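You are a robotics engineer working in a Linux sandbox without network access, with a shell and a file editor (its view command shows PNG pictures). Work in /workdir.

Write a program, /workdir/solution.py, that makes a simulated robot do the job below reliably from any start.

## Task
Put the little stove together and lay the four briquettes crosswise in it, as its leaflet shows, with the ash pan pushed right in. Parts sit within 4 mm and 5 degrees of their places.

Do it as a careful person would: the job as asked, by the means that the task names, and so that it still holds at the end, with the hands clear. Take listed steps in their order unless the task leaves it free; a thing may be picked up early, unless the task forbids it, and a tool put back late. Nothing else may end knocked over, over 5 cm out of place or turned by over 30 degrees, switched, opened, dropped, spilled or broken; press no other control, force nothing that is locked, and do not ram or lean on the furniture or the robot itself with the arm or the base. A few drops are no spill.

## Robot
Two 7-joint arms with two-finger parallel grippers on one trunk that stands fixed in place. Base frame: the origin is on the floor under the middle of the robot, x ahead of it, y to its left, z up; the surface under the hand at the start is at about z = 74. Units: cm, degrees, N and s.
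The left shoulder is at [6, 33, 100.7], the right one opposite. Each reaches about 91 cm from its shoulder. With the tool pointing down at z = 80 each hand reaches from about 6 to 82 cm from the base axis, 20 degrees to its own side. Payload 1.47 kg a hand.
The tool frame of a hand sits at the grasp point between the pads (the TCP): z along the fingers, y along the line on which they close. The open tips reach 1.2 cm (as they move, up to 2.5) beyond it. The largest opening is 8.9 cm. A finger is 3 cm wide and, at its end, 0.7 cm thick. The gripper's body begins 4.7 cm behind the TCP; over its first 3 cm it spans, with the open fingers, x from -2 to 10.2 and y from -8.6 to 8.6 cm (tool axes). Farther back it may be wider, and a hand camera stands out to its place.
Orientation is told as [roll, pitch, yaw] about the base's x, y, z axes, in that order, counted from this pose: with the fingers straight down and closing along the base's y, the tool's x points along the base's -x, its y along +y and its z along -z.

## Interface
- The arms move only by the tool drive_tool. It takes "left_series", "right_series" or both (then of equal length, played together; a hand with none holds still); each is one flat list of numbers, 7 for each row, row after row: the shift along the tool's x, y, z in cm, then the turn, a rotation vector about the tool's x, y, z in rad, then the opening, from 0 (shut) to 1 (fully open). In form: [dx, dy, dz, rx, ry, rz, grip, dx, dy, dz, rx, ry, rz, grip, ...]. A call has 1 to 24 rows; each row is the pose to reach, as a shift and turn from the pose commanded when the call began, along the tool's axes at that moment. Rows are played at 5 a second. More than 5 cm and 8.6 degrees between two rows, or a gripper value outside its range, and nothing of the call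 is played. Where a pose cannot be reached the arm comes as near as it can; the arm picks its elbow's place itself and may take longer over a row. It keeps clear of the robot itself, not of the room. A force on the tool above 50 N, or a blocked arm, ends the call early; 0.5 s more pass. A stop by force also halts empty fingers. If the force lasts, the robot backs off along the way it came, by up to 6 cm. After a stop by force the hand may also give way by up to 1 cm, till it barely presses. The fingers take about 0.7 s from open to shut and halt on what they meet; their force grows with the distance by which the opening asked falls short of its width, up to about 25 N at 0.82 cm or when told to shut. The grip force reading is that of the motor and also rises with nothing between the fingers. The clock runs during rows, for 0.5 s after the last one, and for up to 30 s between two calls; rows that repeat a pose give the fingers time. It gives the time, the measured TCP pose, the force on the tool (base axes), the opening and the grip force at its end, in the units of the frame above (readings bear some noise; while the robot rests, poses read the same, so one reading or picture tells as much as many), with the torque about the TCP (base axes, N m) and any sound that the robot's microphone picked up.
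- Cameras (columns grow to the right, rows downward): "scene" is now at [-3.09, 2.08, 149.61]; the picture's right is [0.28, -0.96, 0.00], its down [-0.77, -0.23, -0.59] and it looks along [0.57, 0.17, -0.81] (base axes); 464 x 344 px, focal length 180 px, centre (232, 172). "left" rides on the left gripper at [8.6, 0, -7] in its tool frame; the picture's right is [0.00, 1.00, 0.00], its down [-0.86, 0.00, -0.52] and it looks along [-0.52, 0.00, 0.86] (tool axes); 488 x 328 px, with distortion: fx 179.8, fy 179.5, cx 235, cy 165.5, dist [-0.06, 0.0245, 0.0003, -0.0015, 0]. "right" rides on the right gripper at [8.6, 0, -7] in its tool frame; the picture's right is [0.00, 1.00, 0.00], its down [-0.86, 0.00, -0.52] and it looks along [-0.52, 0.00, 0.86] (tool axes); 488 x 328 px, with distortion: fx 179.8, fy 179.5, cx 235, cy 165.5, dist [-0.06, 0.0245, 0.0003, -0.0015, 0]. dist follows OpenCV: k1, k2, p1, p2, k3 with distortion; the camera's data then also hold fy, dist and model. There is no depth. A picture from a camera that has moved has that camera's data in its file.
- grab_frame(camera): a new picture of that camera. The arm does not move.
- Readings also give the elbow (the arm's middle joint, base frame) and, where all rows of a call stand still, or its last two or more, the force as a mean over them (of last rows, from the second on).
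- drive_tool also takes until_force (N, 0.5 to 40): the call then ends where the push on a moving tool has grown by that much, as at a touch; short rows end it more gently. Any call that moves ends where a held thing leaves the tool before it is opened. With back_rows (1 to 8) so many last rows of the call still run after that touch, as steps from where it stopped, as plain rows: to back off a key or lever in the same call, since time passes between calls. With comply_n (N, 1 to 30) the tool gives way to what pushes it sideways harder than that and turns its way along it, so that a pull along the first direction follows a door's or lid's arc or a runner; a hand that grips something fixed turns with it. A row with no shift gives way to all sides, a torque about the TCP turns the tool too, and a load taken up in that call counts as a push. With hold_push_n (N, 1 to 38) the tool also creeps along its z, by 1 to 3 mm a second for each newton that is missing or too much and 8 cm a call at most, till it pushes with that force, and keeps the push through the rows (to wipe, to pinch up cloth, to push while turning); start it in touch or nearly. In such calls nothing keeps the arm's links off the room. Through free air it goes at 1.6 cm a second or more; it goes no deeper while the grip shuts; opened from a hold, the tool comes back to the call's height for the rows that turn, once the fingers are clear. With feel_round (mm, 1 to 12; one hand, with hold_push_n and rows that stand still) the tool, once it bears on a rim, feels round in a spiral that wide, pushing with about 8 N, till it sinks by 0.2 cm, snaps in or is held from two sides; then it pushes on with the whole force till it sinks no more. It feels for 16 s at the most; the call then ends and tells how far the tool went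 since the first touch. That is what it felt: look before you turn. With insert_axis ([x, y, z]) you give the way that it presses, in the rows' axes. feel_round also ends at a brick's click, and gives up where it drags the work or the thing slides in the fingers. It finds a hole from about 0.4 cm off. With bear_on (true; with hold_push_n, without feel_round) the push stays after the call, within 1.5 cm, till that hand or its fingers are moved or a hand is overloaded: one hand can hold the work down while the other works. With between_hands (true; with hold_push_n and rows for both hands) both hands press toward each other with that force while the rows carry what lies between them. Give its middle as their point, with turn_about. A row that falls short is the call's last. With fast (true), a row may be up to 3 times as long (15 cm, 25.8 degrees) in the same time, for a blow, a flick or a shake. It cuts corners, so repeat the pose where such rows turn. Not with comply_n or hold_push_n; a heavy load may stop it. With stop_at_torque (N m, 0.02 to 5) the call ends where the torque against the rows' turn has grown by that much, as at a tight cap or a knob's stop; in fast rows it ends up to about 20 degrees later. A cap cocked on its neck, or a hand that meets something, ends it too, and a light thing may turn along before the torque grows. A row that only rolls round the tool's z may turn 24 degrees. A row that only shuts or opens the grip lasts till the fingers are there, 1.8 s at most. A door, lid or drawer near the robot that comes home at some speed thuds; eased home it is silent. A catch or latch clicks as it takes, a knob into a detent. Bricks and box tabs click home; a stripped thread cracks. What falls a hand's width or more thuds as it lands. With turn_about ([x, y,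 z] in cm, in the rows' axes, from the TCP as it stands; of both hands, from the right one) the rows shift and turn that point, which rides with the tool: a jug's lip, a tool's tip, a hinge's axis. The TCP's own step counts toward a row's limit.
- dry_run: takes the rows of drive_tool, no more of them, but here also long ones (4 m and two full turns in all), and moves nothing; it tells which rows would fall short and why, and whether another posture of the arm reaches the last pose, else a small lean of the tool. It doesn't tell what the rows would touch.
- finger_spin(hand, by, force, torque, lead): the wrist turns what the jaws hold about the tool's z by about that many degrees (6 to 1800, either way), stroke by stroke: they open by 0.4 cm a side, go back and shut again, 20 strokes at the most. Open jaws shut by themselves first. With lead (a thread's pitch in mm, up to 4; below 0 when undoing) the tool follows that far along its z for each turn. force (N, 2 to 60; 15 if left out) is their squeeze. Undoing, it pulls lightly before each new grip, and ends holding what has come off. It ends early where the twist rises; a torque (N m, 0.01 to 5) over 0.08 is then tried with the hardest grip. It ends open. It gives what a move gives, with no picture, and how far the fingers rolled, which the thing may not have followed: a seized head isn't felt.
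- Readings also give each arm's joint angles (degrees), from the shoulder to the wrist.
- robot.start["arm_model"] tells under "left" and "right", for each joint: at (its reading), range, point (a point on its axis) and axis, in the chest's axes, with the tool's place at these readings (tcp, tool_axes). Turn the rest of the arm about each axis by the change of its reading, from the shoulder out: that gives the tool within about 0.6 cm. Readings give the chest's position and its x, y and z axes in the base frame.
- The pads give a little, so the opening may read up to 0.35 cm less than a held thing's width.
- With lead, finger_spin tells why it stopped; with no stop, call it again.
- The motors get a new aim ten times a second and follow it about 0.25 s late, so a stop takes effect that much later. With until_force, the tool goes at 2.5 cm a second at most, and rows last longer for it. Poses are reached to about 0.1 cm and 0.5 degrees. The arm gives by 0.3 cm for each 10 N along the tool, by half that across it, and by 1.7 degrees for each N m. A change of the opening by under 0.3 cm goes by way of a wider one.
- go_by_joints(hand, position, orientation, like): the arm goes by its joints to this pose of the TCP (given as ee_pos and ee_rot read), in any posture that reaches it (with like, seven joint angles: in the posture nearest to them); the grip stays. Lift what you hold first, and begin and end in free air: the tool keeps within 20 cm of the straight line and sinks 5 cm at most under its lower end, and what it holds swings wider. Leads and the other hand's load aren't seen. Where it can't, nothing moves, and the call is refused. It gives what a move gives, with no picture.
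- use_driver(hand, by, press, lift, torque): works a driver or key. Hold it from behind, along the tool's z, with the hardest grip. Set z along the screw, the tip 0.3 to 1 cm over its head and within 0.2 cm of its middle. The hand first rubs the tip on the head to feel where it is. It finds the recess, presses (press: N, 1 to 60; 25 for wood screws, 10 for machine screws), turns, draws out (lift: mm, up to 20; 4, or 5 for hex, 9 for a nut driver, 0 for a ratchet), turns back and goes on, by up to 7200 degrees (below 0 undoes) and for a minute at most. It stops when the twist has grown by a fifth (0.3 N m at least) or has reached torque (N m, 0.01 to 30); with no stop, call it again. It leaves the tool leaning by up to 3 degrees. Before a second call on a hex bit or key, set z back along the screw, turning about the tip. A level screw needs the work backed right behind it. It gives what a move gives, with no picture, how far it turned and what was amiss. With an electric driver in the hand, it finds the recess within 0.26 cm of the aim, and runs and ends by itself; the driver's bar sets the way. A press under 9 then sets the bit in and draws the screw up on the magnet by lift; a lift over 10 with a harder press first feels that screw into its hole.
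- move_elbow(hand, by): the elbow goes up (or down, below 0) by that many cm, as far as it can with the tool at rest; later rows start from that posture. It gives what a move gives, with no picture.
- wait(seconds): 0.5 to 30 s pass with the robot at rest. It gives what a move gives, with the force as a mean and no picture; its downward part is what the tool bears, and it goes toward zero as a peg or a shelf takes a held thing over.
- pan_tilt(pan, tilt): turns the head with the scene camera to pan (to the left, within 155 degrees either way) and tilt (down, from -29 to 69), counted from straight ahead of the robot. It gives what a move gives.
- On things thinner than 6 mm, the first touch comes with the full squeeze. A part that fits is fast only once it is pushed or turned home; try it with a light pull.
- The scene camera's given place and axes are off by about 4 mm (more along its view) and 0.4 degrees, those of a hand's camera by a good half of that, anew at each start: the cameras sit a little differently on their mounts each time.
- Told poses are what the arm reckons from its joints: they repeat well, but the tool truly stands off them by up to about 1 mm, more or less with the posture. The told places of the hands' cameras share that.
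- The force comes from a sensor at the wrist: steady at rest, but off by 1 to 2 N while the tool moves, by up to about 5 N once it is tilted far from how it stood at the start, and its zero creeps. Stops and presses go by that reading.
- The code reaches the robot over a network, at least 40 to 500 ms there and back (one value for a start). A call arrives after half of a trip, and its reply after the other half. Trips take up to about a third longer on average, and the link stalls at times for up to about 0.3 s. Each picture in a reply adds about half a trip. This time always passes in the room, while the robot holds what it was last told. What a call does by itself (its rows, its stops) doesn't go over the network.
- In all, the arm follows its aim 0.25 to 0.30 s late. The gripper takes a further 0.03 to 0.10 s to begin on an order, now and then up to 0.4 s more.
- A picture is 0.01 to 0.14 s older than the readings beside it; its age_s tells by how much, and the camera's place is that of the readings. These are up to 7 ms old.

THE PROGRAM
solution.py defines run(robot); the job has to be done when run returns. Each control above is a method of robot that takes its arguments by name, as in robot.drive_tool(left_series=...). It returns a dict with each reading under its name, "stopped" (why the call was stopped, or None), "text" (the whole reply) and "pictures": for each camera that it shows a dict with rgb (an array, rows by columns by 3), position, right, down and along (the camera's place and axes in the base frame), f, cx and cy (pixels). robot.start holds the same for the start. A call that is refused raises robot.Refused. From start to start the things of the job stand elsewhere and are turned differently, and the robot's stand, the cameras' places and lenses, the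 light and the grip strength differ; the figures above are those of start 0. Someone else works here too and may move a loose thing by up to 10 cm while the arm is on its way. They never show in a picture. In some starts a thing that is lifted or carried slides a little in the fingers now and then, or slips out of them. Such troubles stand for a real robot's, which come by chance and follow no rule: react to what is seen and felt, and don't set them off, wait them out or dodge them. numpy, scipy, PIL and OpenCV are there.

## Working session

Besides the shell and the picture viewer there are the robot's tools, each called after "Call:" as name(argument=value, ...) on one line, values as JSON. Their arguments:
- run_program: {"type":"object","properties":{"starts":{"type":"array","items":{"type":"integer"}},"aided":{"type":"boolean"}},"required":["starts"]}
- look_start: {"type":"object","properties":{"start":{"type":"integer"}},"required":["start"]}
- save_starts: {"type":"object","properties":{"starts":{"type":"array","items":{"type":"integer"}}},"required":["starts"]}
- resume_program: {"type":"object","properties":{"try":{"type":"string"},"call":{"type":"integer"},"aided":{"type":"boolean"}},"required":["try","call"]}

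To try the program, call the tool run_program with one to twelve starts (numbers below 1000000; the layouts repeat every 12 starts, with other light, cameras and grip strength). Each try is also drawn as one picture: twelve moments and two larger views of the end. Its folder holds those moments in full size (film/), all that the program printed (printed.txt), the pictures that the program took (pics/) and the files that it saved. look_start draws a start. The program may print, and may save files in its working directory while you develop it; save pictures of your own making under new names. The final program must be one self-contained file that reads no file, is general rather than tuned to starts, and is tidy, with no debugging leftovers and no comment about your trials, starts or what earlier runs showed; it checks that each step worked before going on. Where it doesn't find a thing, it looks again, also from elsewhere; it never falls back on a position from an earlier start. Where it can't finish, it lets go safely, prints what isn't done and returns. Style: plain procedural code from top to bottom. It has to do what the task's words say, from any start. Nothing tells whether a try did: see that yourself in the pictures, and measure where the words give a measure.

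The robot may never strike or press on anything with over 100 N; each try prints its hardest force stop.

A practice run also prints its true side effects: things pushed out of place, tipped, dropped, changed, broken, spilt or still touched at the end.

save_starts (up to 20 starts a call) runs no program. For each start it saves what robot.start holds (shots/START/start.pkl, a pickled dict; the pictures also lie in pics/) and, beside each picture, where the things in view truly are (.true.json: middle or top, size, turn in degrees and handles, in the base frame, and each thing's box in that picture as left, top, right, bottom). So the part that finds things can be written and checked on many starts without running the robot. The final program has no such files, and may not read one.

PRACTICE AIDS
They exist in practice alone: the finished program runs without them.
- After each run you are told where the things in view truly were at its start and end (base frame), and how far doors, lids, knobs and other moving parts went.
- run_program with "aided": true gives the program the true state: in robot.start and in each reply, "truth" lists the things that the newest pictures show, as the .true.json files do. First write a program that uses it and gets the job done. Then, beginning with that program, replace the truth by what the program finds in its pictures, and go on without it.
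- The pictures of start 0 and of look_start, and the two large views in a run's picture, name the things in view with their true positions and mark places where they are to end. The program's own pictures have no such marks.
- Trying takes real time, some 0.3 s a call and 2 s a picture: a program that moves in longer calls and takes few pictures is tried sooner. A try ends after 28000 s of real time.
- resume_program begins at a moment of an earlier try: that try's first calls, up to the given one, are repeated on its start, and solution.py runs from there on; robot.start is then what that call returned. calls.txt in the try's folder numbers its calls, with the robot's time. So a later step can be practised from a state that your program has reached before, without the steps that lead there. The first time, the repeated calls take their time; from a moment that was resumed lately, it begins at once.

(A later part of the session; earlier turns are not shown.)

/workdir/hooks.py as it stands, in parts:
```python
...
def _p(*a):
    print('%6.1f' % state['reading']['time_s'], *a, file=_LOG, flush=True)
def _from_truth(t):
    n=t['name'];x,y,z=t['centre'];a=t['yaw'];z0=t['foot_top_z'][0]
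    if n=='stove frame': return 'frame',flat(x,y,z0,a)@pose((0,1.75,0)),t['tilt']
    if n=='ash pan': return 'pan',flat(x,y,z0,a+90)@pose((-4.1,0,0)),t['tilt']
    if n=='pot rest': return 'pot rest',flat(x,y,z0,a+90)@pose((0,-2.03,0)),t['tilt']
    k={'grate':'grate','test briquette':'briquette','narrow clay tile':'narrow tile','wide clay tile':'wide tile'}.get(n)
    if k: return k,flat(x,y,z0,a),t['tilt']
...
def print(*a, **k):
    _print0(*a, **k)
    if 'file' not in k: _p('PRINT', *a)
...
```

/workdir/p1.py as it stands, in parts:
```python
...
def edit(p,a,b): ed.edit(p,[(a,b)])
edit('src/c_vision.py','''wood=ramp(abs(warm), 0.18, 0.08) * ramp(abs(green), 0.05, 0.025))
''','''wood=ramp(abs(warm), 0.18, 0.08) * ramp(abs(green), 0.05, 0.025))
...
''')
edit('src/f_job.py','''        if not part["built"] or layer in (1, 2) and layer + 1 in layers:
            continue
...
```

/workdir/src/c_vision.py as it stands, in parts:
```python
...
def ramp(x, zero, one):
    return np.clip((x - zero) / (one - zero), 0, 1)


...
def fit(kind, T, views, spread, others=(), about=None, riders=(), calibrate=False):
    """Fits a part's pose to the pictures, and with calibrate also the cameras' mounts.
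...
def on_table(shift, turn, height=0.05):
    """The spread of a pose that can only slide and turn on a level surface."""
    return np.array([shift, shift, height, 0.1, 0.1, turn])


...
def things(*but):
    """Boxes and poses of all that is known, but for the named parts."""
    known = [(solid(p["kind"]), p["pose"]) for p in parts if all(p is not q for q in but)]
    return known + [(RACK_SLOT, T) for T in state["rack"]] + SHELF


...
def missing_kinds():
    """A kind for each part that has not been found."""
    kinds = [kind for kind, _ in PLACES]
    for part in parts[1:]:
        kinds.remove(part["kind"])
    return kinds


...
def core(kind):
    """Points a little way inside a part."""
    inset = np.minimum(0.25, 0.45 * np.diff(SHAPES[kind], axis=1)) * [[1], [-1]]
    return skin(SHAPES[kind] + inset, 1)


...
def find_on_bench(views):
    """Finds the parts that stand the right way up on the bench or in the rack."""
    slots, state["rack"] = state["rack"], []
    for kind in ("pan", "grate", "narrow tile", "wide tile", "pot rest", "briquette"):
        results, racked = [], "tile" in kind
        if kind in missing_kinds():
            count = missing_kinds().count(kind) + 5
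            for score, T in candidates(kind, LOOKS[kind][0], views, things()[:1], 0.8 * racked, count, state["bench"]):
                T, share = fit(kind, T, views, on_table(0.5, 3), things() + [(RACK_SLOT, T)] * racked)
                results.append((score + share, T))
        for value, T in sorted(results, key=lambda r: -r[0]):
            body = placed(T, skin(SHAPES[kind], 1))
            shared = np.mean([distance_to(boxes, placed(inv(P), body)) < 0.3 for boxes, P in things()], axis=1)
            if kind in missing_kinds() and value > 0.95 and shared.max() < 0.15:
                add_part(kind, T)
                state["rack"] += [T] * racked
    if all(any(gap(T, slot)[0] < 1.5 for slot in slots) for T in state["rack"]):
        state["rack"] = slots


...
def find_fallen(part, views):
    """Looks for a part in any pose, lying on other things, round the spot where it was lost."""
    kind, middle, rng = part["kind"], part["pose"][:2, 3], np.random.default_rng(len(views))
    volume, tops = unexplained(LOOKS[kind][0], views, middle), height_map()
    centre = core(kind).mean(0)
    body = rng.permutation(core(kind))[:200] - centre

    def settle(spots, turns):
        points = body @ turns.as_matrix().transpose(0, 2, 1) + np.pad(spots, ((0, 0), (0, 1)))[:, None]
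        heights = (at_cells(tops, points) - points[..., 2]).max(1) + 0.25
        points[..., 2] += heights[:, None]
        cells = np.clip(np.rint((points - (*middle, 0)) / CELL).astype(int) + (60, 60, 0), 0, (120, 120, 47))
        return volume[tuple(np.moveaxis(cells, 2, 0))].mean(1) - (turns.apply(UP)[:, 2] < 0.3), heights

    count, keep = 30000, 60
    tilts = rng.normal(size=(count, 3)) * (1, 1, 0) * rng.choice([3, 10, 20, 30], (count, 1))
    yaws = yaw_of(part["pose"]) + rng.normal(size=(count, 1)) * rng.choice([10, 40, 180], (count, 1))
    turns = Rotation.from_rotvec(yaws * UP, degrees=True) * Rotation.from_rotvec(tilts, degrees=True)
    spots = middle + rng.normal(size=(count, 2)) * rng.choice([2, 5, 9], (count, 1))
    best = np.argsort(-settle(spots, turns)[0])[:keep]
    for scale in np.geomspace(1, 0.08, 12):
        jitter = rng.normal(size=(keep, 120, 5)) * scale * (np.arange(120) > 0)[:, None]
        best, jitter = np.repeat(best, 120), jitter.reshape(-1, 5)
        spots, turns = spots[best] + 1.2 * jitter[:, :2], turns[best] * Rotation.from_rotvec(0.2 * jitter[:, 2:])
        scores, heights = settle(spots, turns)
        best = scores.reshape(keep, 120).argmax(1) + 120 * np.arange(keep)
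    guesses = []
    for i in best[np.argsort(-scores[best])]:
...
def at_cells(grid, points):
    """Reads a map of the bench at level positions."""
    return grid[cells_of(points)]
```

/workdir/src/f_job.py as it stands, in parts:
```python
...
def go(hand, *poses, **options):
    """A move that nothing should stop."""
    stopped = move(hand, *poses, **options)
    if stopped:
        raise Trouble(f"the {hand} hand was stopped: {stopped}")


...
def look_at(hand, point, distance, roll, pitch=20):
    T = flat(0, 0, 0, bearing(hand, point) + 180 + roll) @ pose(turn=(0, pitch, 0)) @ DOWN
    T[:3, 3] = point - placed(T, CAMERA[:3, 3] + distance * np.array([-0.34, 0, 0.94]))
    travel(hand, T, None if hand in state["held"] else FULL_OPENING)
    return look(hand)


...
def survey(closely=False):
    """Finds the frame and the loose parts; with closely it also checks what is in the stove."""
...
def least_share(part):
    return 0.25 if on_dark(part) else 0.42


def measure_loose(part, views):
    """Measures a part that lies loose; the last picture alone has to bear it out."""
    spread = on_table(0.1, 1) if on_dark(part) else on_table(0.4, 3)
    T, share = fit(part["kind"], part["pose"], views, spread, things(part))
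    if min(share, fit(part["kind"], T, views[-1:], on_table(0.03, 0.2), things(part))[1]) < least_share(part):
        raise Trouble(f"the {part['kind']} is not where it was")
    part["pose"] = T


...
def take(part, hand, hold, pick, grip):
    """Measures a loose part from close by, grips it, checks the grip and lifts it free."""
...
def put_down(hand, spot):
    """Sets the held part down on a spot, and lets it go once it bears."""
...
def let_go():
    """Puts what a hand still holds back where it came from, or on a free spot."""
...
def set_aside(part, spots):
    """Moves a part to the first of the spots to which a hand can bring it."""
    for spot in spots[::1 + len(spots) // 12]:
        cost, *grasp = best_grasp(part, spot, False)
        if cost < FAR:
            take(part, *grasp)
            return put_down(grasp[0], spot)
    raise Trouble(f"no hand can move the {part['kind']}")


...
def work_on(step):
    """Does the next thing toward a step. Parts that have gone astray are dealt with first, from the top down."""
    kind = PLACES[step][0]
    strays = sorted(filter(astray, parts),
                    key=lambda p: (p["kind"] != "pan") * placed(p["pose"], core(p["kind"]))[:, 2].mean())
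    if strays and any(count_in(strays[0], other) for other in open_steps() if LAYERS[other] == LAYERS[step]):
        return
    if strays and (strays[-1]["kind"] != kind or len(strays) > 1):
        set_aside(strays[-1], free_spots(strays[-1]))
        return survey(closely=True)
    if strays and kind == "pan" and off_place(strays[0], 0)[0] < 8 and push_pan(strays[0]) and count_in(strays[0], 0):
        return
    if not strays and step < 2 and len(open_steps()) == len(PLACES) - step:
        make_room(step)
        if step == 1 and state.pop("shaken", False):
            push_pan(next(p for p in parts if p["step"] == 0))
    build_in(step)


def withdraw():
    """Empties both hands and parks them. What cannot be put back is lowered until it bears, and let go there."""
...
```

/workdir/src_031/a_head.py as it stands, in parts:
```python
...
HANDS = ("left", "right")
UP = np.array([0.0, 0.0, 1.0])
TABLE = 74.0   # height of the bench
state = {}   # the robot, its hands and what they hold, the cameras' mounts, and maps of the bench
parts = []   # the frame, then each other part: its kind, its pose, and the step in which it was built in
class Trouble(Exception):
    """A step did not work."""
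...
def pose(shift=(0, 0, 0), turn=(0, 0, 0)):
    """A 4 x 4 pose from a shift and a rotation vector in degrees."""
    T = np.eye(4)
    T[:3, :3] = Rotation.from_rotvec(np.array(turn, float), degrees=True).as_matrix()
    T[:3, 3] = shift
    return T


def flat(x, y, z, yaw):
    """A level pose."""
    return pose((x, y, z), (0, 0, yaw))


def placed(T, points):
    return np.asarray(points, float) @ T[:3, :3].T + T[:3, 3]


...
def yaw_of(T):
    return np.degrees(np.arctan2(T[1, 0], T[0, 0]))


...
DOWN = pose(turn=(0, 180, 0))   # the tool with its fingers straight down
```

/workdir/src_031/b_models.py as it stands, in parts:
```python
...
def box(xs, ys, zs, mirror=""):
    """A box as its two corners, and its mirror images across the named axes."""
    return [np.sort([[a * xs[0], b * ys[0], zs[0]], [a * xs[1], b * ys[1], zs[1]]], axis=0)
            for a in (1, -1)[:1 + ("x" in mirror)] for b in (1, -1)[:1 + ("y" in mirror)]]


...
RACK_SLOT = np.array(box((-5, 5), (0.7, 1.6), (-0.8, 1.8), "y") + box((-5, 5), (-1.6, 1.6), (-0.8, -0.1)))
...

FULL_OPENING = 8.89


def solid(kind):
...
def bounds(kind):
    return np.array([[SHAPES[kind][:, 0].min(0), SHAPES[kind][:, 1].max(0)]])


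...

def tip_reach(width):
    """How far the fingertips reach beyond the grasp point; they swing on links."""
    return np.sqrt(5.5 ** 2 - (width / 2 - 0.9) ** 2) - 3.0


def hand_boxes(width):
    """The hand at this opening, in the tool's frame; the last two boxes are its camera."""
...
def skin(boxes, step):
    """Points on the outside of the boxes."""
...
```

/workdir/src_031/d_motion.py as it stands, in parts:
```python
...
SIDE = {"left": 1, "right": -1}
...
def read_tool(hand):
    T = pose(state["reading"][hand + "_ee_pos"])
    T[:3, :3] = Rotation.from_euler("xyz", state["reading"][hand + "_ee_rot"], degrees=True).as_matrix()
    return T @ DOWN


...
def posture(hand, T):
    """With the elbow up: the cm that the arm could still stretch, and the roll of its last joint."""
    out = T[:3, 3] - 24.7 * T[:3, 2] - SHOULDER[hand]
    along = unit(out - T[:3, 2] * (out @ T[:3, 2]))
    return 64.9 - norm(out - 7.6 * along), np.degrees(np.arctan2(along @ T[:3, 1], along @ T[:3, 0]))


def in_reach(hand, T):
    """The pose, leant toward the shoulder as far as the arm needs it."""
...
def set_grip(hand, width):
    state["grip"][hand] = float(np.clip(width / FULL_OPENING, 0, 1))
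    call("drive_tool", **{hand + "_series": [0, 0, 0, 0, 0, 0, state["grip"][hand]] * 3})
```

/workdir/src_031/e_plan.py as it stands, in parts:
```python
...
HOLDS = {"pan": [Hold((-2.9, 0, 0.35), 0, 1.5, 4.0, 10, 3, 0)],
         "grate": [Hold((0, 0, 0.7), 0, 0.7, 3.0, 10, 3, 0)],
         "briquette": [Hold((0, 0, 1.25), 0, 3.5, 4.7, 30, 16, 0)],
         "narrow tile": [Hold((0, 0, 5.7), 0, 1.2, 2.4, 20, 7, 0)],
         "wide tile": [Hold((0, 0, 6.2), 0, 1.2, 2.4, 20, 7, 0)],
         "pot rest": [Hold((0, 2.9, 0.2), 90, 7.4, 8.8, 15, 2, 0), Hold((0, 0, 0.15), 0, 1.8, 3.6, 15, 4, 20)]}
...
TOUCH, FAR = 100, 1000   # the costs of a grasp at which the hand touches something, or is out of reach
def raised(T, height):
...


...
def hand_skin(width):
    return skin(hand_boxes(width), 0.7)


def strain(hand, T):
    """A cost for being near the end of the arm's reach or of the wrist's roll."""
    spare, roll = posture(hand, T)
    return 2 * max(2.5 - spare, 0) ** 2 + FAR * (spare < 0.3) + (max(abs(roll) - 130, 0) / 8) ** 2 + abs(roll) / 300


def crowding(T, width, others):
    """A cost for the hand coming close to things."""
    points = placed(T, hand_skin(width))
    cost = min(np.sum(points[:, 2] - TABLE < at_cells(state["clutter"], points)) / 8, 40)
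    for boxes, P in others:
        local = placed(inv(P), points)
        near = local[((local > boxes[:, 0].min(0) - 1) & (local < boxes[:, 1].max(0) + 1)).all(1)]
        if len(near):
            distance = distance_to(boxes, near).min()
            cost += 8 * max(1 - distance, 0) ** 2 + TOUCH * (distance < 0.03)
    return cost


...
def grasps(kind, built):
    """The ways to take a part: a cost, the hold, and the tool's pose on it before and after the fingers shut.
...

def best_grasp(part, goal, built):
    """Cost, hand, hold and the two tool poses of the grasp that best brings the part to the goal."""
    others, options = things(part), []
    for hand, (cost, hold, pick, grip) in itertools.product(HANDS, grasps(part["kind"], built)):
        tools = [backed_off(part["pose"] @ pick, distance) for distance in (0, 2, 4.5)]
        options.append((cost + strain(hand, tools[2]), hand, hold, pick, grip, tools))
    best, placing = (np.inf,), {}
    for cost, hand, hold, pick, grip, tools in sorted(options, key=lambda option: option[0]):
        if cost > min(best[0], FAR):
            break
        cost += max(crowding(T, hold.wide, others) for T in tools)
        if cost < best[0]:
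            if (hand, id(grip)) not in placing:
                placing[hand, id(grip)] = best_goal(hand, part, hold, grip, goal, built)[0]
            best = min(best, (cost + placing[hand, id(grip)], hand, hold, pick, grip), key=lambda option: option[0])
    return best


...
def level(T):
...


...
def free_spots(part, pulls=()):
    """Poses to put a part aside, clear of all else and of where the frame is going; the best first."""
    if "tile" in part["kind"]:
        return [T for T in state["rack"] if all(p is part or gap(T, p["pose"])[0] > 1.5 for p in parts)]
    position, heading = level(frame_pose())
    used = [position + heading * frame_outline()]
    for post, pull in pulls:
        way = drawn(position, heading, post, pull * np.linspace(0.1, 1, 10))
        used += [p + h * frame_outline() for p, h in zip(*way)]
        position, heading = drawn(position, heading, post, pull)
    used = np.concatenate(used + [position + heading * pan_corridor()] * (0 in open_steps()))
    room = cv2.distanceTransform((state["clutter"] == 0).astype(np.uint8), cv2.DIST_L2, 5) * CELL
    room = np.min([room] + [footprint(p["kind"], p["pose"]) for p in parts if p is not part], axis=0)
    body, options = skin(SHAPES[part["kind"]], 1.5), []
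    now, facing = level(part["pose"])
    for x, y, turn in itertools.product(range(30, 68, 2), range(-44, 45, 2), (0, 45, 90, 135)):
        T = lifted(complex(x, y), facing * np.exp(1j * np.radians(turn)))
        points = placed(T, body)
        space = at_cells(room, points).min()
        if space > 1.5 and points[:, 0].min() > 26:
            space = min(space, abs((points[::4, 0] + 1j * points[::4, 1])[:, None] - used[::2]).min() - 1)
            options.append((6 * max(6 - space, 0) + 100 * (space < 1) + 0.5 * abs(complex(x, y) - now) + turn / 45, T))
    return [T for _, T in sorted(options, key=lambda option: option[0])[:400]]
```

```bash
cd /workdir && for f in runs/014_start11 runs/014_start3 runs/015_start15 runs/017_start24 runs/017_start30 runs/019_start42; do echo == $f; grep -B7 "slipped" $f/log.txt | grep -E "#[0-9]+ drive|slipped|>>" | cut -c1-175; done; cat runs/020_start44/printed.txt
```

```text
== runs/014_start11
 957.5 #448 drive r 6 {'until_force': 6} [ 58.11 -15.88  76.67] [ -0.4  -0.3 -88.4] F [0.4 0.3 0.7] T [-0.04  0.06  0.  ] op 3.55 J [ 33 108 -55]  
 959.3 #449 drive r 3  [ 58.11 -15.88  76.7 ] [ -0.3   0.2 -88.4] F [-0.1  0.   1.3] T [-0.29  0.06 -0.05] op 1.8 J [ 33 108 -55]  
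 962.4 #451 drive r 5  [ 58.1  -15.84  79.55] [ -0.4   0.2 -88.4] F [ 0.4 -0.3  0.9] T [0.06 0.06 0.01] op 0.0 J [ 35 108 -57] stopped in row 5 (right hand): the held thing le
 962.4 PRINT Looking again, as the pot rest slipped out of the fingers.
== runs/014_start3
 571.1 #295 drive r 6 {'until_force': 6} [ 56.15 -17.43  76.69] [ -0.1   0.  108.4] F [0.3 0.  1. ] T [-0.01  0.03 -0.01] op 3.61 J [ 27 115 104]  
 572.7 #296 drive r 3  [ 56.12 -17.48  76.67] [ -0.1   0.  108.4] F [ 0.  -0.1  0.6] T [-0.2  -0.04 -0.02] op 1.8 J [ 27 115 104]  
 574.5 #298 drive r 5  [ 56.13 -17.53  79.69] [  0.    0.  108.4] F [ 0.1 -0.4 -2.2] T [ 0.02  0.04 -0.01] op 1.8 J [ 29 115 102]  
 574.5 >> lower_in right 
 576.4 #299 drive r 5  [ 56.16 -17.48  93.72] [ -0.4   0.1 108.4] F [-0.1  0.   1. ] T [-0.03 -0.02  0.  ] op 0.0 J [ 35 107  95] stopped in row 5 (right hand): the held thing
 576.4 PRINT Looking again, as the pot rest slipped out of the fingers.
== runs/015_start15
 671.3 #354 drive l 3  [42.48 -6.45 76.6 ] [   0.3   -0.3 -177.5] F [ 0.  -0.3  0.3] T [ 0.11 -0.16  0.01] op 1.79 J [ 39 111  72]  
 673.0 #356 drive l 5  [42.49 -6.48 79.68] [   0.4   -0.3 -177.4] F [ 0.1 -0.5 -2.5] T [0.1  0.01 0.  ] op 1.79 J [ 43 111  70]  
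 673.0 >> lower_in left 
 674.8 #357 drive l 5  [42.58 -6.44 94.19] [   0.4   -0.4 -177.4] F [ 0.3 -0.6  0.2] T [0.09 0.04 0.  ] op 0.0 J [ 50 103  62]  
 676.4 #358 drive l 3  [42.57 -6.45 94.08] [   0.4   -0.3 -177.4] F [ 0.1 -0.7  0.3] T [0.11 0.01 0.  ] op 3.61 J [ 50 103  62]  
 676.4 PRINT Looking again, as the pot rest slipped out of the fingers.
== runs/017_start24
 132.4 #48 drive l 5  [36.04  5.08 79.93] [   0.1   -0.1 -177.8] F [-0.2  0.1 -1. ] T [-0.03  0.07  0.  ] op 1.59 J [ -7 141  44]  
 132.4 >> slide_in left 
 134.1 #49 drive l 5  [35.94  5.08 94.43] [   0.     0.1 -177.8] F [0.2 0.3 0. ] T [-0.05  0.02  0.  ] op 1.57 J [-11 132  47]  
 135.3 #50 drive l 3  [38.74  3.87 94.27] [  -0.1    0.  -180. ] F [ 0.1  0.5 -0.2] T [-0.06  0.01  0.  ] op 0.0 J [-11 126  43] stopped in row 3 (left hand): the held thing l
 137.1 #51 drive l 3  [38.72  3.87 94.36] [   0.     0.1 -179.9] F [0.2 0.6 0.3] T [-0.09  0.02 -0.01] op 4.0 J [-11 126  43]  
 137.1 PRINT Looking again, as the pan slipped out of the fingers.
== runs/017_start30
 572.5 #245 drive l 6 {'until_force': 6} [66.88 39.6  83.8 ] [-0.1 -0.3 89.8] F [-0.1  0.1  0.1] T [0.   0.01 0.01] op 2.45 J [ 12  90 -91]  
 574.0 #246 drive l 3  [66.88 39.61 83.83] [-0.2  0.1 89.5] F [0.  0.5 0.1] T [-0.13  0.03  0.  ] op 1.21 J [ 12  90 -92]  
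 575.9 #248 drive l 5  [66.86 39.6  86.89] [-0.2  0.  89.5] F [ 0.   0.3 -0.1] T [-0.04  0.02  0.01] op 0.0 J [ 12  88 -92]  
 577.7 #249 drive l 3  [66.86 39.59 86.86] [-0.2  0.  89.5] F [ 0.1  0.3 -0.2] T [-0.04  0.02  0.01] op 2.39 J [ 12  88 -92]  
 577.7 PRINT Looking again, as the narrow tile slipped out of the fingers.
 817.0 #377 drive r 3  [34.03 -0.02 76.62] [ -0.1  -0.4 -64.2] F [-0.8 -1.6  1.7] T [-0.15 -0.01 -0.07] op 1.8 J [ 25 136 -55]  
 819.0 #379 drive r 5  [34.06 -0.03 79.63] [  0.   -0.5 -64.2] F [ 0.5 -0.3 -3.3] T [0.05 0.07 0.02] op 1.8 J [ 28 136 -58]  
 819.0 >> lower_in right 
 820.8 #380 drive r 5  [34.02 -0.04 94.15] [ -0.1  -0.2 -64.1] F [ 0.3 -0.4 -0.5] T [0.03 0.05 0.02] op 0.0 J [ 29 127 -69]  
 822.5 #381 drive r 3  [34.03 -0.02 94.19] [ -0.2  -0.2 -64.1] F [ 0.2 -0.3 -0.3] T [0.04 0.05 0.03] op 3.6 J [ 29 127 -69]  
 822.5 PRINT Looking again, as the pot rest slipped out of the fingers.
 908.6 #417 drive r 3  [34.32  0.19 76.64] [ -0.1   0.  -66.2] F [-0.1 -1.3  0.7] T [-0.05  0.01 -0.06] op 1.8 J [ 26 136 -53]  
 910.6 #419 drive r 5  [34.36  0.16 79.69] [  0.    0.  -66.2] F [ 0.6 -0.6 -3.2] T [0.09 0.07 0.01] op 1.8 J [ 29 135 -57]  
 910.6 >> lower_in right 
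 912.3 #420 drive r 5  [34.31  0.21 94.28] [  0.1   0.  -66.2] F [ 0.5 -0.7  0.3] T [0.11 0.07 0.01] op 0.0 J [ 30 126 -67]  
 913.9 #421 drive r 3  [34.33  0.23 94.17] [  0.1   0.  -66.2] F [ 0.3 -0.5 -0.4] T [0.07 0.06 0.03] op 3.6 J [ 30 126 -67]  
 913.9 PRINT Looking again, as the pot rest slipped out of the fingers.
== runs/019_start42
 323.3 #133 drive l 3  [49.24 45.79 77.17] [ -0.1   0.1 133.7] F [ 0.9  0.5 -0.2] T [-0.12  0.02  0.05] op 0.8 J [  1 133 -62]  
 325.2 #135 drive l 5  [49.29 45.77 80.17] [ -0.1   0.1 133.7] F [ 0.3  0.2 -5.1] T [-0.02  0.05  0.  ] op 0.8 J [  1 132 -62]  
 325.2 >> lower_in left 
 326.9 #136 drive l 5  [49.27 45.78 94.62] [ -0.2   0.1 133.7] F [ 0.6  0.1 -0.4] T [-0.02  0.08  0.01] op 0.0 J [  1 123 -63]  
 328.3 #137 drive l 3  [49.31 45.77 94.7 ] [ -0.2   0.1 133.7] F [ 0.3  0.  -0.1] T [0.01 0.04 0.  ] op 3.0 J [  1 123 -63]  
 328.3 PRINT Looking again, as the grate slipped out of the fingers.
Looking again, as the fingers missed the grate.
Looking again, as the wide tile slipped out of the fingers.
Looking again, as the fingers met something on their way to the wide tile.
Looking again, as the pot rest slipped out of the fingers.
The stove is together.
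```

```bash
cd /workdir && cat build.sh && cat > droptest.py <<'EOF'


# ---- dev: drop statistics
def _run0(robot):
    state.update(robot=robot, reading=robot.start, grip={hand: 1.0 for hand in HANDS}, held={}, parked=set(),
                 used=set(), mount={hand: np.eye(4) for hand in HANDS}, wood={}, rack=[], lost=[])
    state["tool"] = {hand: read_tool(hand) for hand in HANDS}
    state["aim"] = dict(state["tool"])
    parts.clear()
    withdraw(); survey()
    rng = np.random.default_rng(int(parts[1]['pose'][0, 3] * 1e4))
    names = {'pot rest': 'pot rest', 'grate': 'grate', 'narrow tile': 'narrow clay tile', 'wide tile': 'wide clay tile'}
    todo = [p for p in parts if p['kind'] in ('pot rest',)] * 2 + [p for p in parts if p['kind'] == 'grate'] * 2
    todo += sorted([p for p in parts if 'tile' in p['kind']], key=lambda p: p['pose'][0, 3])
    out = []
    for part in todo:
        if part.get('out'): continue
        try:
            cost, hand, hold, pick, grip = best_grasp(part, raised(part['pose'], 3), False)
            if cost > TOUCH: continue
            take(part, hand, hold, pick, grip)
            h = rng.uniform(0, 16)
            top = in_reach(hand, raised(state['aim'][hand], min(h, 14)))
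            go(hand, top, step=3.2)
            if h > 14: go(hand, pose((-3, -3 * SIDE[hand], 0)) @ top)
            state['held'].pop(hand); set_grip(hand, hold.wide)
            look_at(hand, part['home'][:3, 3], 30, 0)
            tr = _truth[0]; tr = tr['things'] if isinstance(tr, dict) else tr
            t = min((t for t in tr if t['name'] == names[part['kind']]), key=lambda t: norm(np.array(t['centre'][:2]) - placed(part['home'], bounds(part['kind'])[0].mean(0))[:2]))
            out.append('%s h%.0f tilt %s z%.1f' % (part['kind'][:6], h + 3, t['tilt'], t['centre'][2]))
            _p('DROPPED', t)
            if t['tilt'] > 6: part['out'] = True
            else: part['pose'] = _from_truth(t)[1]
        except Trouble as e:
            out.append(str(e)[:30]); let_go()
    withdraw(); print('; '.join(out))
EOF
./build.sh dbg droptest.py
```

```text
#!/bin/bash
cd /workdir; cat src/[a-z]_*.py > solution.py
[ "$1" = dbg ] && cat hooks.py $2 >> solution.py
python -c "import ast;ast.parse(open('solution.py').read())" && wc -l solution.py
1803 solution.py
```

Call:
run_program(starts=[0,1,3,4,6,9], aided=true)

```text
start 0: the program ran to its end; ended at 354 s after 148 calls; force stops 0; side effects: stove grate was dropped, not set down; stove rest was dropped, not set down; picture: runs/032_start0/film.png
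truly, at the start (base frame, cm): stove frame middle [67.8, -1.0, 81.5], turned -95.0 degrees; ash pan middle [43.0, 5.4, 75.8], turned -88.0 degrees; grate middle [53.6, 32.6, 74.8], turned 162.0 degrees; test briquette middle [74.2, -14.2, 75.7], turned 6.0 degrees; test briquette middle [72.5, -20.2, 75.7], turned -176.0 degrees; test briquette middle [72.0, -25.9, 75.7], turned 0.0 degrees; test briquette middle [74.7, -32.4, 75.7], turned -170.0 degrees; narrow clay tile middle [66.9, 29.5, 79.0], turned -90.0 degrees; narrow clay tile middle [70.3, 29.5, 79.0], turned -90.0 degrees; wide clay tile middle [73.7, 29.5, 79.0], turned -90.0 degrees; wide clay tile middle [77.1, 29.5, 79.0], turned -90.0 degrees; pot rest middle [41.2, -17.4, 75.0], turned -117.0 degrees; pot rest middle [61.8, -23.7, 75.0], turned -176.0 degrees; press pipe middle [58.5, -40.5, 77.7], turned -90.0 degrees; press pipe middle [66.5, -40.0, 77.7], turned -90.0 degrees; address label middle [59.5, 75.5, 81.5], turned -90.0 degrees
truly, at the end (base frame, cm): stove frame middle [67.8, -1.0, 81.5], turned -95.0 degrees; ash pan middle [43.0, 5.4, 75.8], turned -88.0 degrees; grate middle [50.7, 29.6, 74.8], turned 163.0 degrees; test briquette middle [74.2, -14.2, 75.7], turned 6.0 degrees; test briquette middle [72.5, -20.2, 75.7], turned -176.0 degrees; test briquette middle [72.0, -25.9, 75.7], turned 0.0 degrees; test briquette middle [74.7, -32.4, 75.7], turned -170.0 degrees; narrow clay tile middle [66.9, 29.3, 79.0], turned -90.0 degrees; narrow clay tile middle [70.2, 29.5, 79.0], turned -90.0 degrees; wide clay tile middle [73.7, 29.3, 79.0], turned -90.0 degrees; wide clay tile middle [77.1, 29.5, 79.0], turned -90.0 degrees; pot rest middle [37.1, -14.5, 75.0], turned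 -117.0 degrees; pot rest middle [63.0, -20.6, 75.0], turned -164.0 degrees; wrapped briquette middle [42.0, 63.7, 75.9], turned 4.0 degrees; ejector disc middle [50.0, -49.5, 74.8], turned -90.0 degrees; wrapped briquette middle [42.0, 71.1, 75.9], turned 2.0 degrees
pot re h12 tilt 0 z75.0; the pot rest is not where it w; pot re h18 tilt 0 z75.0; the pot rest is not where it w; grate h18 tilt 0 z74.8; grate h10 tilt 0 z74.8; narrow h5 tilt 0 z79.0; narrow h9 tilt 0 z79.0; wide t h5 tilt 0 z79.0

start 1: the program ran to its end; ended at 290 s after 147 calls; force stops 0; side effects: stove rest was dropped, not set down; stove tile was dropped, not set down; stove tile was dropped, not set down; stove rest was dropped, not set down; picture: runs/032_start1/film.png
truly, at the start (base frame, cm): stove frame middle [63.5, 8.5, 81.5], turned -87.0 degrees; ash pan middle [41.7, 25.3, 75.8], turned -79.0 degrees; grate middle [46.4, 46.9, 74.8], turned -16.0 degrees; test briquette middle [72.8, -4.5, 75.7], turned -3.0 degrees; test briquette middle [71.6, -10.3, 75.7], turned -179.0 degrees; test briquette middle [72.1, -16.2, 75.7], turned -5.0 degrees; test briquette middle [74.6, -22.7, 75.7], turned -171.0 degrees; narrow clay tile middle [65.5, 36.0, 79.0], turned -76.0 degrees; narrow clay tile middle [68.8, 36.8, 79.0], turned -76.0 degrees; wide clay tile middle [72.2, 37.6, 79.0], turned -76.0 degrees; wide clay tile middle [75.5, 38.4, 79.0], turned -76.0 degrees; pot rest middle [47.1, -11.4, 75.0], turned 22.0 degrees; pot rest middle [60.1, -14.1, 75.0], turned -167.0 degrees; wrapped briquette middle [42.0, 73.7, 75.9], turned 4.0 degrees; wrapped briquette middle [42.0, 81.1, 75.9], turned 2.0 degrees; ejector disc middle [50.5, -31.5, 74.8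], turned -90.0 degrees
truly, at the end (base frame, cm): stove frame middle [63.5, 8.5, 81.5], turned -87.0 degrees; ash pan middle [41.7, 25.3, 75.8], turned -79.0 degrees; grate middle [46.6, 46.9, 74.8], turned -16.0 degrees; test briquette middle [72.8, -4.5, 75.7], turned -3.0 degrees; test briquette middle [71.6, -10.3, 75.7], turned -179.0 degrees; test briquette middle [74.0, -15.9, 75.8], turned -8.0 degrees; test briquette middle [74.6, -22.7, 75.7], turned -171.0 degrees; narrow clay tile middle [64.7, 37.9, 79.1], turned -77.0 degrees; narrow clay tile middle [68.8, 36.8, 79.0], turned -77.0 degrees; wide clay tile middle [72.2, 37.6, 79.0], turned -76.0 degrees; wide clay tile middle [75.5, 38.4, 79.0], turned -77.0 degrees; pot rest middle [45.8, -11.8, 75.1], turned -159.0 degrees; pot rest middle [63.9, -12.9, 75.0], turned -156.0 degrees; guide plate middle [51.3, -59.0, 75.7], turned -90.0 degrees; plate rest middle [51.3, -59.0, 74.6], turned -90.0 degrees; wrapped briquette middle [42.0, 73.7, 75.9], turned 4.0 degrees
pot re h13 tilt 0 z75.0; pot re h13 tilt 158 z75.1; pot re h14 tilt 0 z75.0; grate h4 tilt 0 z74.8; grate h8 tilt 0 z74.8; narrow h17 tilt 6 z79.1; narrow h13 tilt 0 z79.0; wide t h6 tilt 0 z79.0

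start 3: the program ran to its end; ended at 341 s after 175 calls; force stops 0; side effects: stove grate was dropped, not set down; stove tile was dropped, not set down; stove rest was dropped, not set down; stove tile was dropped, not set down; picture: runs/032_start3/film.png
truly, at the start (base frame, cm): stove frame middle [66.2, 2.8, 81.5], turned -89.0 degrees; ash pan middle [39.3, 14.8, 75.8], turned -48.0 degrees; grate middle [50.9, 39.8, 74.8], turned 165.0 degrees; test briquette middle [72.0, -9.3, 75.7], turned 0.0 degrees; test briquette middle [72.9, -14.9, 75.7], turned 175.0 degrees; test briquette middle [75.6, -20.7, 75.7], turned 2.0 degrees; test briquette middle [71.4, -27.6, 75.7], turned -170.0 degrees; narrow clay tile middle [64.7, 25.3, 79.0], turned -67.0 degrees; narrow clay tile middle [67.8, 26.7, 79.0], turned -67.0 degrees; wide clay tile middle [70.9, 28.0, 79.0], turned -67.0 degrees; wide clay tile middle [74.1, 29.4, 79.0], turned -67.0 degrees; pot rest middle [42.6, -8.4, 75.0], turned 93.0 degrees; pot rest middle [58.2, -16.8, 75.0], turned -161.0 degrees; wrapped briquette middle [42.0, 68.7, 75.9], turned 4.0 degrees; address label middle [59.5, 80.5, 81.5], turned -90.0 degrees; wrapped briquette middle [42.0, 76.1, 75.9], turned 2.0 degrees
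truly, at the end (base frame, cm): stove frame middle [66.2, 2.8, 81.5], turned -89.0 degrees; ash pan middle [39.3, 14.8, 75.8], turned -48.0 degrees; grate middle [51.1, 40.0, 74.8], turned 164.0 degrees; test briquette middle [72.0, -9.3, 75.7], turned 0.0 degrees; test briquette middle [72.9, -14.9, 75.7], turned 175.0 degrees; test briquette middle [75.6, -20.7, 75.7], turned 2.0 degrees; test briquette middle [71.4, -27.6, 75.7], turned -170.0 degrees; narrow clay tile middle [64.6, 25.6, 79.0], turned -66.0 degrees; narrow clay tile middle [67.8, 26.6, 79.0], turned -66.0 degrees; wide clay tile middle [70.9, 28.1, 79.0], turned -66.0 degrees; wide clay tile middle [74.0, 29.4, 79.0], turned -65.0 degrees; pot rest middle [43.7, -7.2, 75.1], turned -99.0 degrees; pot rest middle [60.4, -16.0, 75.0], turned -156.0 degrees; wrapped briquette middle [42.0, 68.7, 75.9], turned 4.0 degrees; guide plate middle [51.3, -64.0, 75.7], turned -90.0 degrees; ejector disc middle [50.0, -44.5, 74.8], turned -90.0 degrees
pot re h11 tilt 0 z75.0; pot re h3 tilt 0 z75.0; pot re h6 tilt 0 z75.0; pot re h15 tilt 158 z75.1; grate h14 tilt 0 z74.8; grate h15 tilt 0 z74.8; narrow h12 tilt 0 z79.0; narrow h16 tilt 0 z79.0; wide t h11 tilt 0 z79.0; wide t h10 tilt 0 z79.0

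start 4: the program ran to its end; ended at 361 s after 166 calls; force stops 0; side effects: none; picture: runs/032_start4/film.png
truly, at the start (base frame, cm): stove frame middle [66.5, -1.3, 81.5], turned -96.0 degrees; ash pan middle [43.6, 17.7, 75.8], turned 141.0 degrees; grate middle [53.1, 39.4, 74.8], turned 7.0 degrees; test briquette middle [72.0, -14.3, 75.7], turned 0.0 degrees; test briquette middle [72.2, -20.3, 75.7], turned 176.0 degrees; test briquette middle [74.1, -26.0, 75.7], turned 3.0 degrees; test briquette middle [70.9, -33.6, 75.7], turned -173.0 degrees; narrow clay tile middle [66.2, 30.2, 79.0], turned -91.0 degrees; narrow clay tile middle [69.6, 30.1, 79.0], turned -91.0 degrees; wide clay tile middle [73.0, 30.0, 79.0], turned -91.0 degrees; wide clay tile middle [76.4, 29.9, 79.0], turned -91.0 degrees; pot rest middle [37.0, -15.4, 75.0], turned 104.0 degrees; pot rest middle [53.6, -22.2, 75.0], turned 172.0 degrees; wrapped briquette middle [42.0, 63.7, 75.9], turned 4.0 degrees; wrapped briquette middle [42.0, 71.1, 75.9], turned 2.0 degrees; ejector disc middle [50.5, -41.5, 74.8], turned -90.0 degrees
truly, at the end (base frame, cm): stove frame middle [66.5, -1.3, 81.5], turned -96.0 degrees; ash pan middle [43.6, 17.7, 75.8], turned 141.0 degrees; grate middle [53.4, 39.3, 74.8], turned 7.0 degrees; test briquette middle [72.0, -14.3, 75.7], turned 0.0 degrees; test briquette middle [72.2, -20.3, 75.7], turned 176.0 degrees; test briquette middle [74.1, -26.0, 75.7], turned 3.0 degrees; test briquette middle [70.9, -33.6, 75.7], turned -173.0 degrees; narrow clay tile middle [66.1, 30.1, 79.0], turned -91.0 degrees; narrow clay tile middle [69.5, 30.0, 79.0], turned -91.0 degrees; wide clay tile middle [73.0, 30.0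, 79.0], turned -92.0 degrees; wide clay tile middle [76.3, 29.9, 79.0], turned -91.0 degrees; pot rest middle [37.9, -19.8, 75.0], turned 97.0 degrees; pot rest middle [58.2, -22.8, 75.0], turned 159.0 degrees; wrapped briquette middle [42.0, 63.7, 75.9], turned 4.0 degrees; wrapped briquette middle [42.0, 71.1, 75.9], turned 2.0 degrees; ejector disc middle [50.0, -49.5, 74.8], turned -90.0 degrees
pot re h17 tilt 0 z75.0; pot re h8 tilt 0 z75.0; pot re h3 tilt 0 z75.0; pot re h10 tilt 0 z75.0; grate h10 tilt 0 z74.8; grate h10 tilt 0 z74.8; narrow h10 tilt 0 z79.0; narrow h6 tilt 0 z79.0; wide t h5 tilt 0 z79.0

start 6: the program ran to its end; ended at 376 s after 165 calls; force stops 0; side effects: stove grate was dropped, not set down; stove rest was dropped, not set down; stove tile was dropped, not set down; picture: runs/032_start6/film.png
truly, at the start (base frame, cm): stove frame middle [65.3, 9.0, 81.5], turned -90.0 degrees; ash pan middle [54.7, 27.0, 75.8], turned -90.0 degrees; grate middle [49.3, 45.7, 74.8], turned 134.0 degrees; test briquette middle [64.8, -3.9, 75.7], turned -11.0 degrees; test briquette middle [73.1, -13.3, 75.7], turned -109.0 degrees; test briquette middle [60.1, -18.7, 75.7], turned -81.0 degrees; test briquette middle [72.0, -21.7, 75.7], turned -180.0 degrees; narrow clay tile middle [66.9, 39.5, 79.0], turned -90.0 degrees; narrow clay tile middle [70.3, 39.5, 79.0], turned -90.0 degrees; wide clay tile middle [73.7, 39.5, 79.0], turned -90.0 degrees; wide clay tile middle [77.1, 39.5, 79.0], turned -90.0 degrees; pot rest middle [48.8, -15.3, 75.0], turned 28.0 degrees; pot rest middle [39.2, 7.0, 75.0], turned -19.0 degrees; wrapped briquette middle [42.0, 73.7, 75.9], turned 4.0 degrees; wrapped briquette middle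 [42.0, 81.1, 75.9], turned 2.0 degrees; firelighter box middle [58.0, 73.5, 75.5], turned -2.0 degrees
truly, at the end (base frame, cm): stove frame middle [65.3, 9.0, 81.5], turned -90.0 degrees; ash pan middle [54.7, 27.0, 75.8], turned -90.0 degrees; grate middle [49.7, 45.6, 74.8], turned 133.0 degrees; test briquette middle [64.8, -3.9, 75.7], turned -11.0 degrees; test briquette middle [73.1, -13.3, 75.7], turned -109.0 degrees; test briquette middle [60.1, -18.7, 75.7], turned -81.0 degrees; test briquette middle [72.0, -21.7, 75.7], turned -180.0 degrees; narrow clay tile middle [66.5, 40.3, 79.1], turned -90.0 degrees; narrow clay tile middle [67.7, 30.9, 79.2], turned -79.0 degrees; wide clay tile middle [74.0, 41.7, 79.1], turned -90.0 degrees; wide clay tile middle [77.1, 39.5, 79.0], turned -90.0 degrees; pot rest middle [45.4, -17.1, 75.0], turned 30.0 degrees; pot rest middle [35.2, 8.2, 76.9], turned 157.0 degrees; guide plate middle [51.3, -59.0, 75.7], turned -90.0 degrees; plate rest middle [51.3, -59.0, 74.6], turned -90.0 degrees; wrapped briquette middle [42.0, 73.7, 75.9], turned 4.0 degrees
pot re h4 tilt 0 z75.0; pot re h4 tilt 0 z75.0; pot re h17 tilt 90 z76.9; pot re h9 tilt 0 z75.0; grate h4 tilt 0 z74.8; grate h16 tilt 0 z74.8; narrow h14 tilt 0 z79.0; narrow h18 tilt 6 z79.1; wide t h9 tilt 6 z79.1

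start 9: the program ran to its end; ended at 310 s after 132 calls; force stops 0; side effects: stove tile was dropped, not set down; stove rest was dropped, not set down; stove grate was dropped, not set down; stove tile was dropped, not set down; stove rest was dropped, not set down; picture: runs/032_start9/film.png
truly, at the start (base frame, cm): stove frame middle [66.4, 8.2, 81.5], turned -89.0 degrees; ash pan middle [55.8, 30.7, 75.8], turned -90.0 degrees; grate middle [55.6, 49.5, 74.8], turned -53.0 degrees; test briquette middle [72.0, -4.3, 75.7], turned 0.0 degrees; test briquette middle [58.8, -5.0, 75.7], turned 168.0 degrees; test briquette middle [74.3, -15.0, 75.7], turned 7.0 degrees; test briquette middle [67.0, -21.7, 75.7], turned -176.0 degrees; narrow clay tile middle [68.4, 39.8, 79.0], turned -91.0 degrees; narrow clay tile middle [71.8, 39.8, 79.0], turned -91.0 degrees; wide clay tile middle [75.2, 39.7, 79.0], turned -91.0 degrees; wide clay tile middle [78.6, 39.7, 79.0], turned -91.0 degrees; pot rest middle [41.0, 2.7, 75.0], turned -28.0 degrees; pot rest middle [51.2, -14.8, 75.0], turned -98.0 degrees; wrapped briquette middle [42.0, 73.7, 75.9], turned 4.0 degrees; wrapped briquette middle [42.0, 81.1, 75.9], turned 2.0 degrees; firelighter box middle [58.0, 73.5, 75.5], turned -2.0 degrees
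truly, at the end (base frame, cm): stove frame middle [66.4, 8.2, 81.5], turned -89.0 degrees; ash pan middle [55.8, 30.7, 75.8], turned -90.0 degrees; grate middle [55.7, 49.5, 74.8], turned -52.0 degrees; test briquette middle [72.0, -4.3, 75.7], turned 0.0 degrees; test briquette middle [58.8, -5.0, 75.7], turned 168.0 degrees; test briquette middle [74.3, -15.0, 75.7], turned 7.0 degrees; test briquette middle [67.0, -21.7, 75.7], turned -176.0 degrees; narrow clay tile middle [66.2, 33.1, 78.2], turned -89.0 degrees; narrow clay tile middle [73.2, 39.8, 79.8], turned -91.0 degrees; wide clay tile middle [75.5, 39.7, 79.1], turned -91.0 degrees; wide clay tile middle [78.6, 39.7, 79.0], turned -91.0 degrees; pot rest middle [35.4, 5.6, 75.0], turned -27.0 degrees; pot rest middle [48.8, -13.6, 76.9], turned 87.0 degrees; guide plate middle [51.3, -59.0, 75.7], turned -90.0 degrees; plate rest middle [51.3, -59.0, 74.6], turned -90.0 degrees; wrapped briquette middle [42.0, 73.7, 75.9], turned 4.0 degrees
pot re h5 tilt 0 z75.0; pot re h18 tilt 90 z76.9; pot re h16 tilt 0 z75.0; grate h15 tilt 0 z74.8; grate h8 tilt 0 z74.8; narrow h19 tilt 0 z79.0; narrow h15 tilt 23 z79.8
```

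```bash
cd /workdir && cat > p2.py <<'EOF'
import ed
def edit(p,a,b): ed.edit(p,[(a,b)])
edit('src/b_models.py','''FULL_OPENING = 8.89
''','''FULL_OPENING = 8.89
WRIST = np.array(box((-6.5, 6.5), (-6.5, 6.5), (-31, -20)))   # in the tool's frame
''')
edit('src/b_models.py','''def tip_reach(width):''','''def stances(kind):
    """The ways in which a part comes to lie on the bench: a pot rest may also fall on its back or its top."""
    back, top = pose((0, 0.48, 0.9), (90, 0, 0)), flat(0, -0.18, 1.28, 180) @ pose(turn=(158, 0, 0))
    return [np.eye(4)] + [back, flat(0, 0, 0, 180) @ back, top] * (kind == "pot rest")


def overturned(part):
    return part["pose"][2, 2] < 0.5


def tip_reach(width):''')
edit('src/c_vision.py','''    """Finds the parts that stand the right way up on the bench or in the rack."""''','''    """Finds the parts that lie on the bench or stand in the rack."""''')
edit('src/c_vision.py','''                T, share = fit(kind, T, views, on_table(0.5, 3), things() + [(RACK_SLOT, T)] * racked)
                results.append((score + share, T))
''','''                for stance in stances(kind):
                    P, share = fit(kind, T @ stance, views, on_table(0.5, 3), things() + [(RACK_SLOT, T)] * racked, T)
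                    results.append((score + share, P))
''')
edit('src/c_vision.py','''        return volume[tuple(np.moveaxis(cells, 2, 0))].mean(1) - (turns.apply(UP)[:, 2] < 0.3), heights
''','''        unlikely = (turns.as_matrix()[:, 2] @ ways[:, 2].T).max(1) < 0.3
        return volume[tuple(np.moveaxis(cells, 2, 0))].mean(1) - unlikely, heights
''')
edit('src/c_vision.py','''    centre = core(kind).mean(0)
''','''    centre, ways = core(kind).mean(0), np.array(stances(kind))[:, :3, :3]
''')
edit('src/c_vision.py','''    turns = Rotation.from_rotvec(yaws * UP, degrees=True) * Rotation.from_rotvec(tilts, degrees=True)
''','''    turns = Rotation.from_rotvec(yaws * UP, degrees=True) * Rotation.from_rotvec(tilts, degrees=True)
    turns *= Rotation.from_matrix(ways[rng.integers(len(ways), size=count) * rng.integers(2, size=count)])
''')
edit('src/e_plan.py','''    return skin(hand_boxes(width), 0.7)
''','''    return np.concatenate([skin(hand_boxes(width), 0.7), skin(WRIST, 2)])
''')
edit('src/e_plan.py','''    """A cost for being near the end of the arm's reach or of the wrist's roll."""
    spare, roll = posture(hand, T)
    return 2 * max(2.5 - spare, 0) ** 2 + FAR * (spare < 0.3) + (max(abs(roll) - 130, 0) / 8) ** 2 + abs(roll) / 300
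''','''    """A cost for leaning far, and for being near the end of the arm's reach or of the wrist's roll."""
    (spare, roll), lean = posture(hand, T), np.degrees(np.arccos(min(-T[2, 2], 1)))
    return (2 * max(2.5 - spare, 0) ** 2 + (max(abs(roll) - 130, 0) / 8) ** 2 + abs(roll) / 300
            + (max(lean - 33, 0) / 6) ** 2 + FAR * (spare < 0.3 or lean > 60))
''')
edit('src/e_plan.py','''    cost = min(np.sum(points[:, 2] - TABLE < at_cells(state["clutter"], points)) / 8, 40)
''','''    cost = min(np.sum(points[:, 2] - TABLE < at_cells(state["clutter"], points)) / 8, 40)
    cost += TOUCH * (points[:, 2].min() < TABLE - 0.3)
''')
edit('src/e_plan.py','''def best_grasp(part, goal, built):
    """Cost, hand, hold and the two tool poses of the grasp that best brings the part to the goal."""
    others, options = things(part), []
    for hand, (cost, hold, pick, grip) in itertools.product(HANDS, grasps(part["kind"], built)):
''','''def turning_grasps():
    """The ways to take a pot rest that is to be rolled over: by its fins, from all round their tips."""
    hold = HOLDS["pot rest"][0]
    for yaw, roll in itertools.product((90, 270), range(0, 155, 5)):
        grip = pose((0, 2.7, 1.25), (-roll, 0, 0)) @ flat(0, 0, 0, yaw) @ DOWN @ pose((0, 0, -tip_reach(hold.width)))
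        yield 0, hold, grip, grip


def best_grasp(part, goal, built):
    """Cost, hand, hold and the two tool poses of the grasp that best brings the part to the goal."""
    others, options = things(part), []
    ways = turning_grasps() if overturned(part) else grasps(part["kind"], built)
    for hand, (cost, hold, pick, grip) in itertools.product(HANDS, ways):
''')
edit('src/e_plan.py','''    """Poses to put a part aside, clear of all else and of where the frame is going; the best first."""''','''    """Poses to put a part aside, clear of all else and of where the frame is going; the best first.

    An overturned part is to come nearer, and round toward its feet by as much as the hand can roll it at one go.
    """''')
edit('src/e_plan.py','''    now, facing = level(part["pose"])
''','''    now, facing = level(part["pose"])
    now = 42 + 0.6j * now.imag if overturned(part) else now
''')
edit('src/e_plan.py','''    return [T for _, T in sorted(options, key=lambda option: option[0])[:400]]
''','''    ways = [S for S in stances(part["kind"]) if S[2, :3] @ part["pose"][2, :3] > -0.3]
    spots = [T for _, T in sorted(options, key=lambda option: option[0])[:400]]
    return [T @ S for S in ways for T in spots[:150]] if overturned(part) else spots
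''')
edit('src/f_job.py','''    T, share = fit(part["kind"], part["pose"], views, spread, things(part))
    if min(share, fit(part["kind"], T, views[-1:], on_table(0.03, 0.2), things(part))[1]) < least_share(part):
''','''    about = flat(*part["pose"][:3, 3], yaw_of(part["pose"]))
    T, share = fit(part["kind"], part["pose"], views, spread, things(part), about)
    if min(share, fit(part["kind"], T, views[-1:], on_table(0.03, 0.2), things(part), about)[1]) < least_share(part):
''')
edit('src/f_job.py','''    """Moves a part to the first of the spots to which a hand can bring it."""
    for spot in spots[::1 + len(spots) // 12]:
        cost, *grasp = best_grasp(part, spot, False)
        if cost < FAR:
            take(part, *grasp)
            return put_down(grasp[0], spot)
    raise Trouble(f"no hand can move the {part['kind']}")
''','''    """Moves a part to the first of the spots to which a hand can bring it without touching anything, if there is one."""
    options = []
    for spot in spots[::1 + len(spots) // 24]:
        options.append((best_grasp(part, spot, False), spot))
        if options[-1][0][0] < TOUCH:
            break
    (cost, *grasp), spot = min(options, key=lambda option: option[0][0], default=((FAR,), None))
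    if cost >= FAR:
        raise Trouble(f"no hand can move the {part['kind']}")
    take(part, *grasp)
    put_down(grasp[0], spot)
''')
edit('src/f_job.py','''    if strays and (strays[-1]["kind"] != kind or len(strays) > 1):''','''    if strays and (strays[-1]["kind"] != kind or len(strays) > 1 or overturned(strays[-1])):''')
EOF
PYTHONPATH=. python p2.py; awk 'length>120' src/*.py
```

```text
    """Moves a part to the first of the spots to which a hand can bring it without touching anything, if there is one."""
```

```bash
cd /workdir && cat > p3.py <<'EOF'
import ed
def edit(p,a,b): ed.edit(p,[(a,b)])
edit('src/b_models.py','''    return part["pose"][2, 2] < 0.5
''','''    return part["kind"] == "pot rest" and part["pose"][2, 2] < 0.7
''')
edit('src/e_plan.py','''    cost += TOUCH * (points[:, 2].min() < TABLE - 0.3)
''','''    cost += TOUCH * ramp(points[:, 2].min(), TABLE, TABLE - 0.3)
''')
edit('src/f_job.py','''to which a hand can bring it without touching anything, if there is one."""''','''to which a hand brings it freely, or else to the least cramped one."""''')
EOF
PYTHONPATH=. python p3.py; awk 'length>120' src/*.py
for s in 1 3 6 9; do echo == $s; grep -B1 "DROPPED.*pot rest" runs/032_start$s/log.txt | cut -c1-200 | grep -o "#[0-9]* look\|tilt': [0-9]*" | tr '\n' ' '; echo; done
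cat > turntest.py <<'EOF'


# ---- dev: turn strays only
def _run0(robot):
    state.update(robot=robot, reading=robot.start, grip={hand: 1.0 for hand in HANDS}, held={}, parked=set(),
                 used=set(HANDS), mount={hand: np.eye(4) for hand in HANDS}, wood={}, rack=[], lost=[])
    state["tool"] = {hand: read_tool(hand) for hand in HANDS}
    state["aim"] = dict(state["tool"])
    parts.clear()
    for attempt in range(3):
        try:
            withdraw(); survey(attempt > 0)
            for _ in range(5):
                print('rests', [(np.round(p['pose'][:3, 3], 1).tolist(), np.round(p['pose'][2, :3], 2).tolist()) for p in parts if p['kind'] == 'pot rest'], missing_kinds())
                if not any(map(astray, parts)): return withdraw()
                work_on(0)
        except Trouble as e:
            print('T', e)
EOF
./build.sh dbg turntest.py
```

```text
== 1
#54 look tilt': 0 #67 look tilt': 158 #80 look tilt': 0 
== 3
#54 look tilt': 0 #69 look tilt': 0 #84 look tilt': 0 #99 look tilt': 158 
== 6
#52 look tilt': 0 #67 look tilt': 0 #82 look tilt': 90 #97 look tilt': 0 
== 9
#52 look tilt': 0 #66 look tilt': 90 #79 look tilt': 0 
1821 solution.py
```

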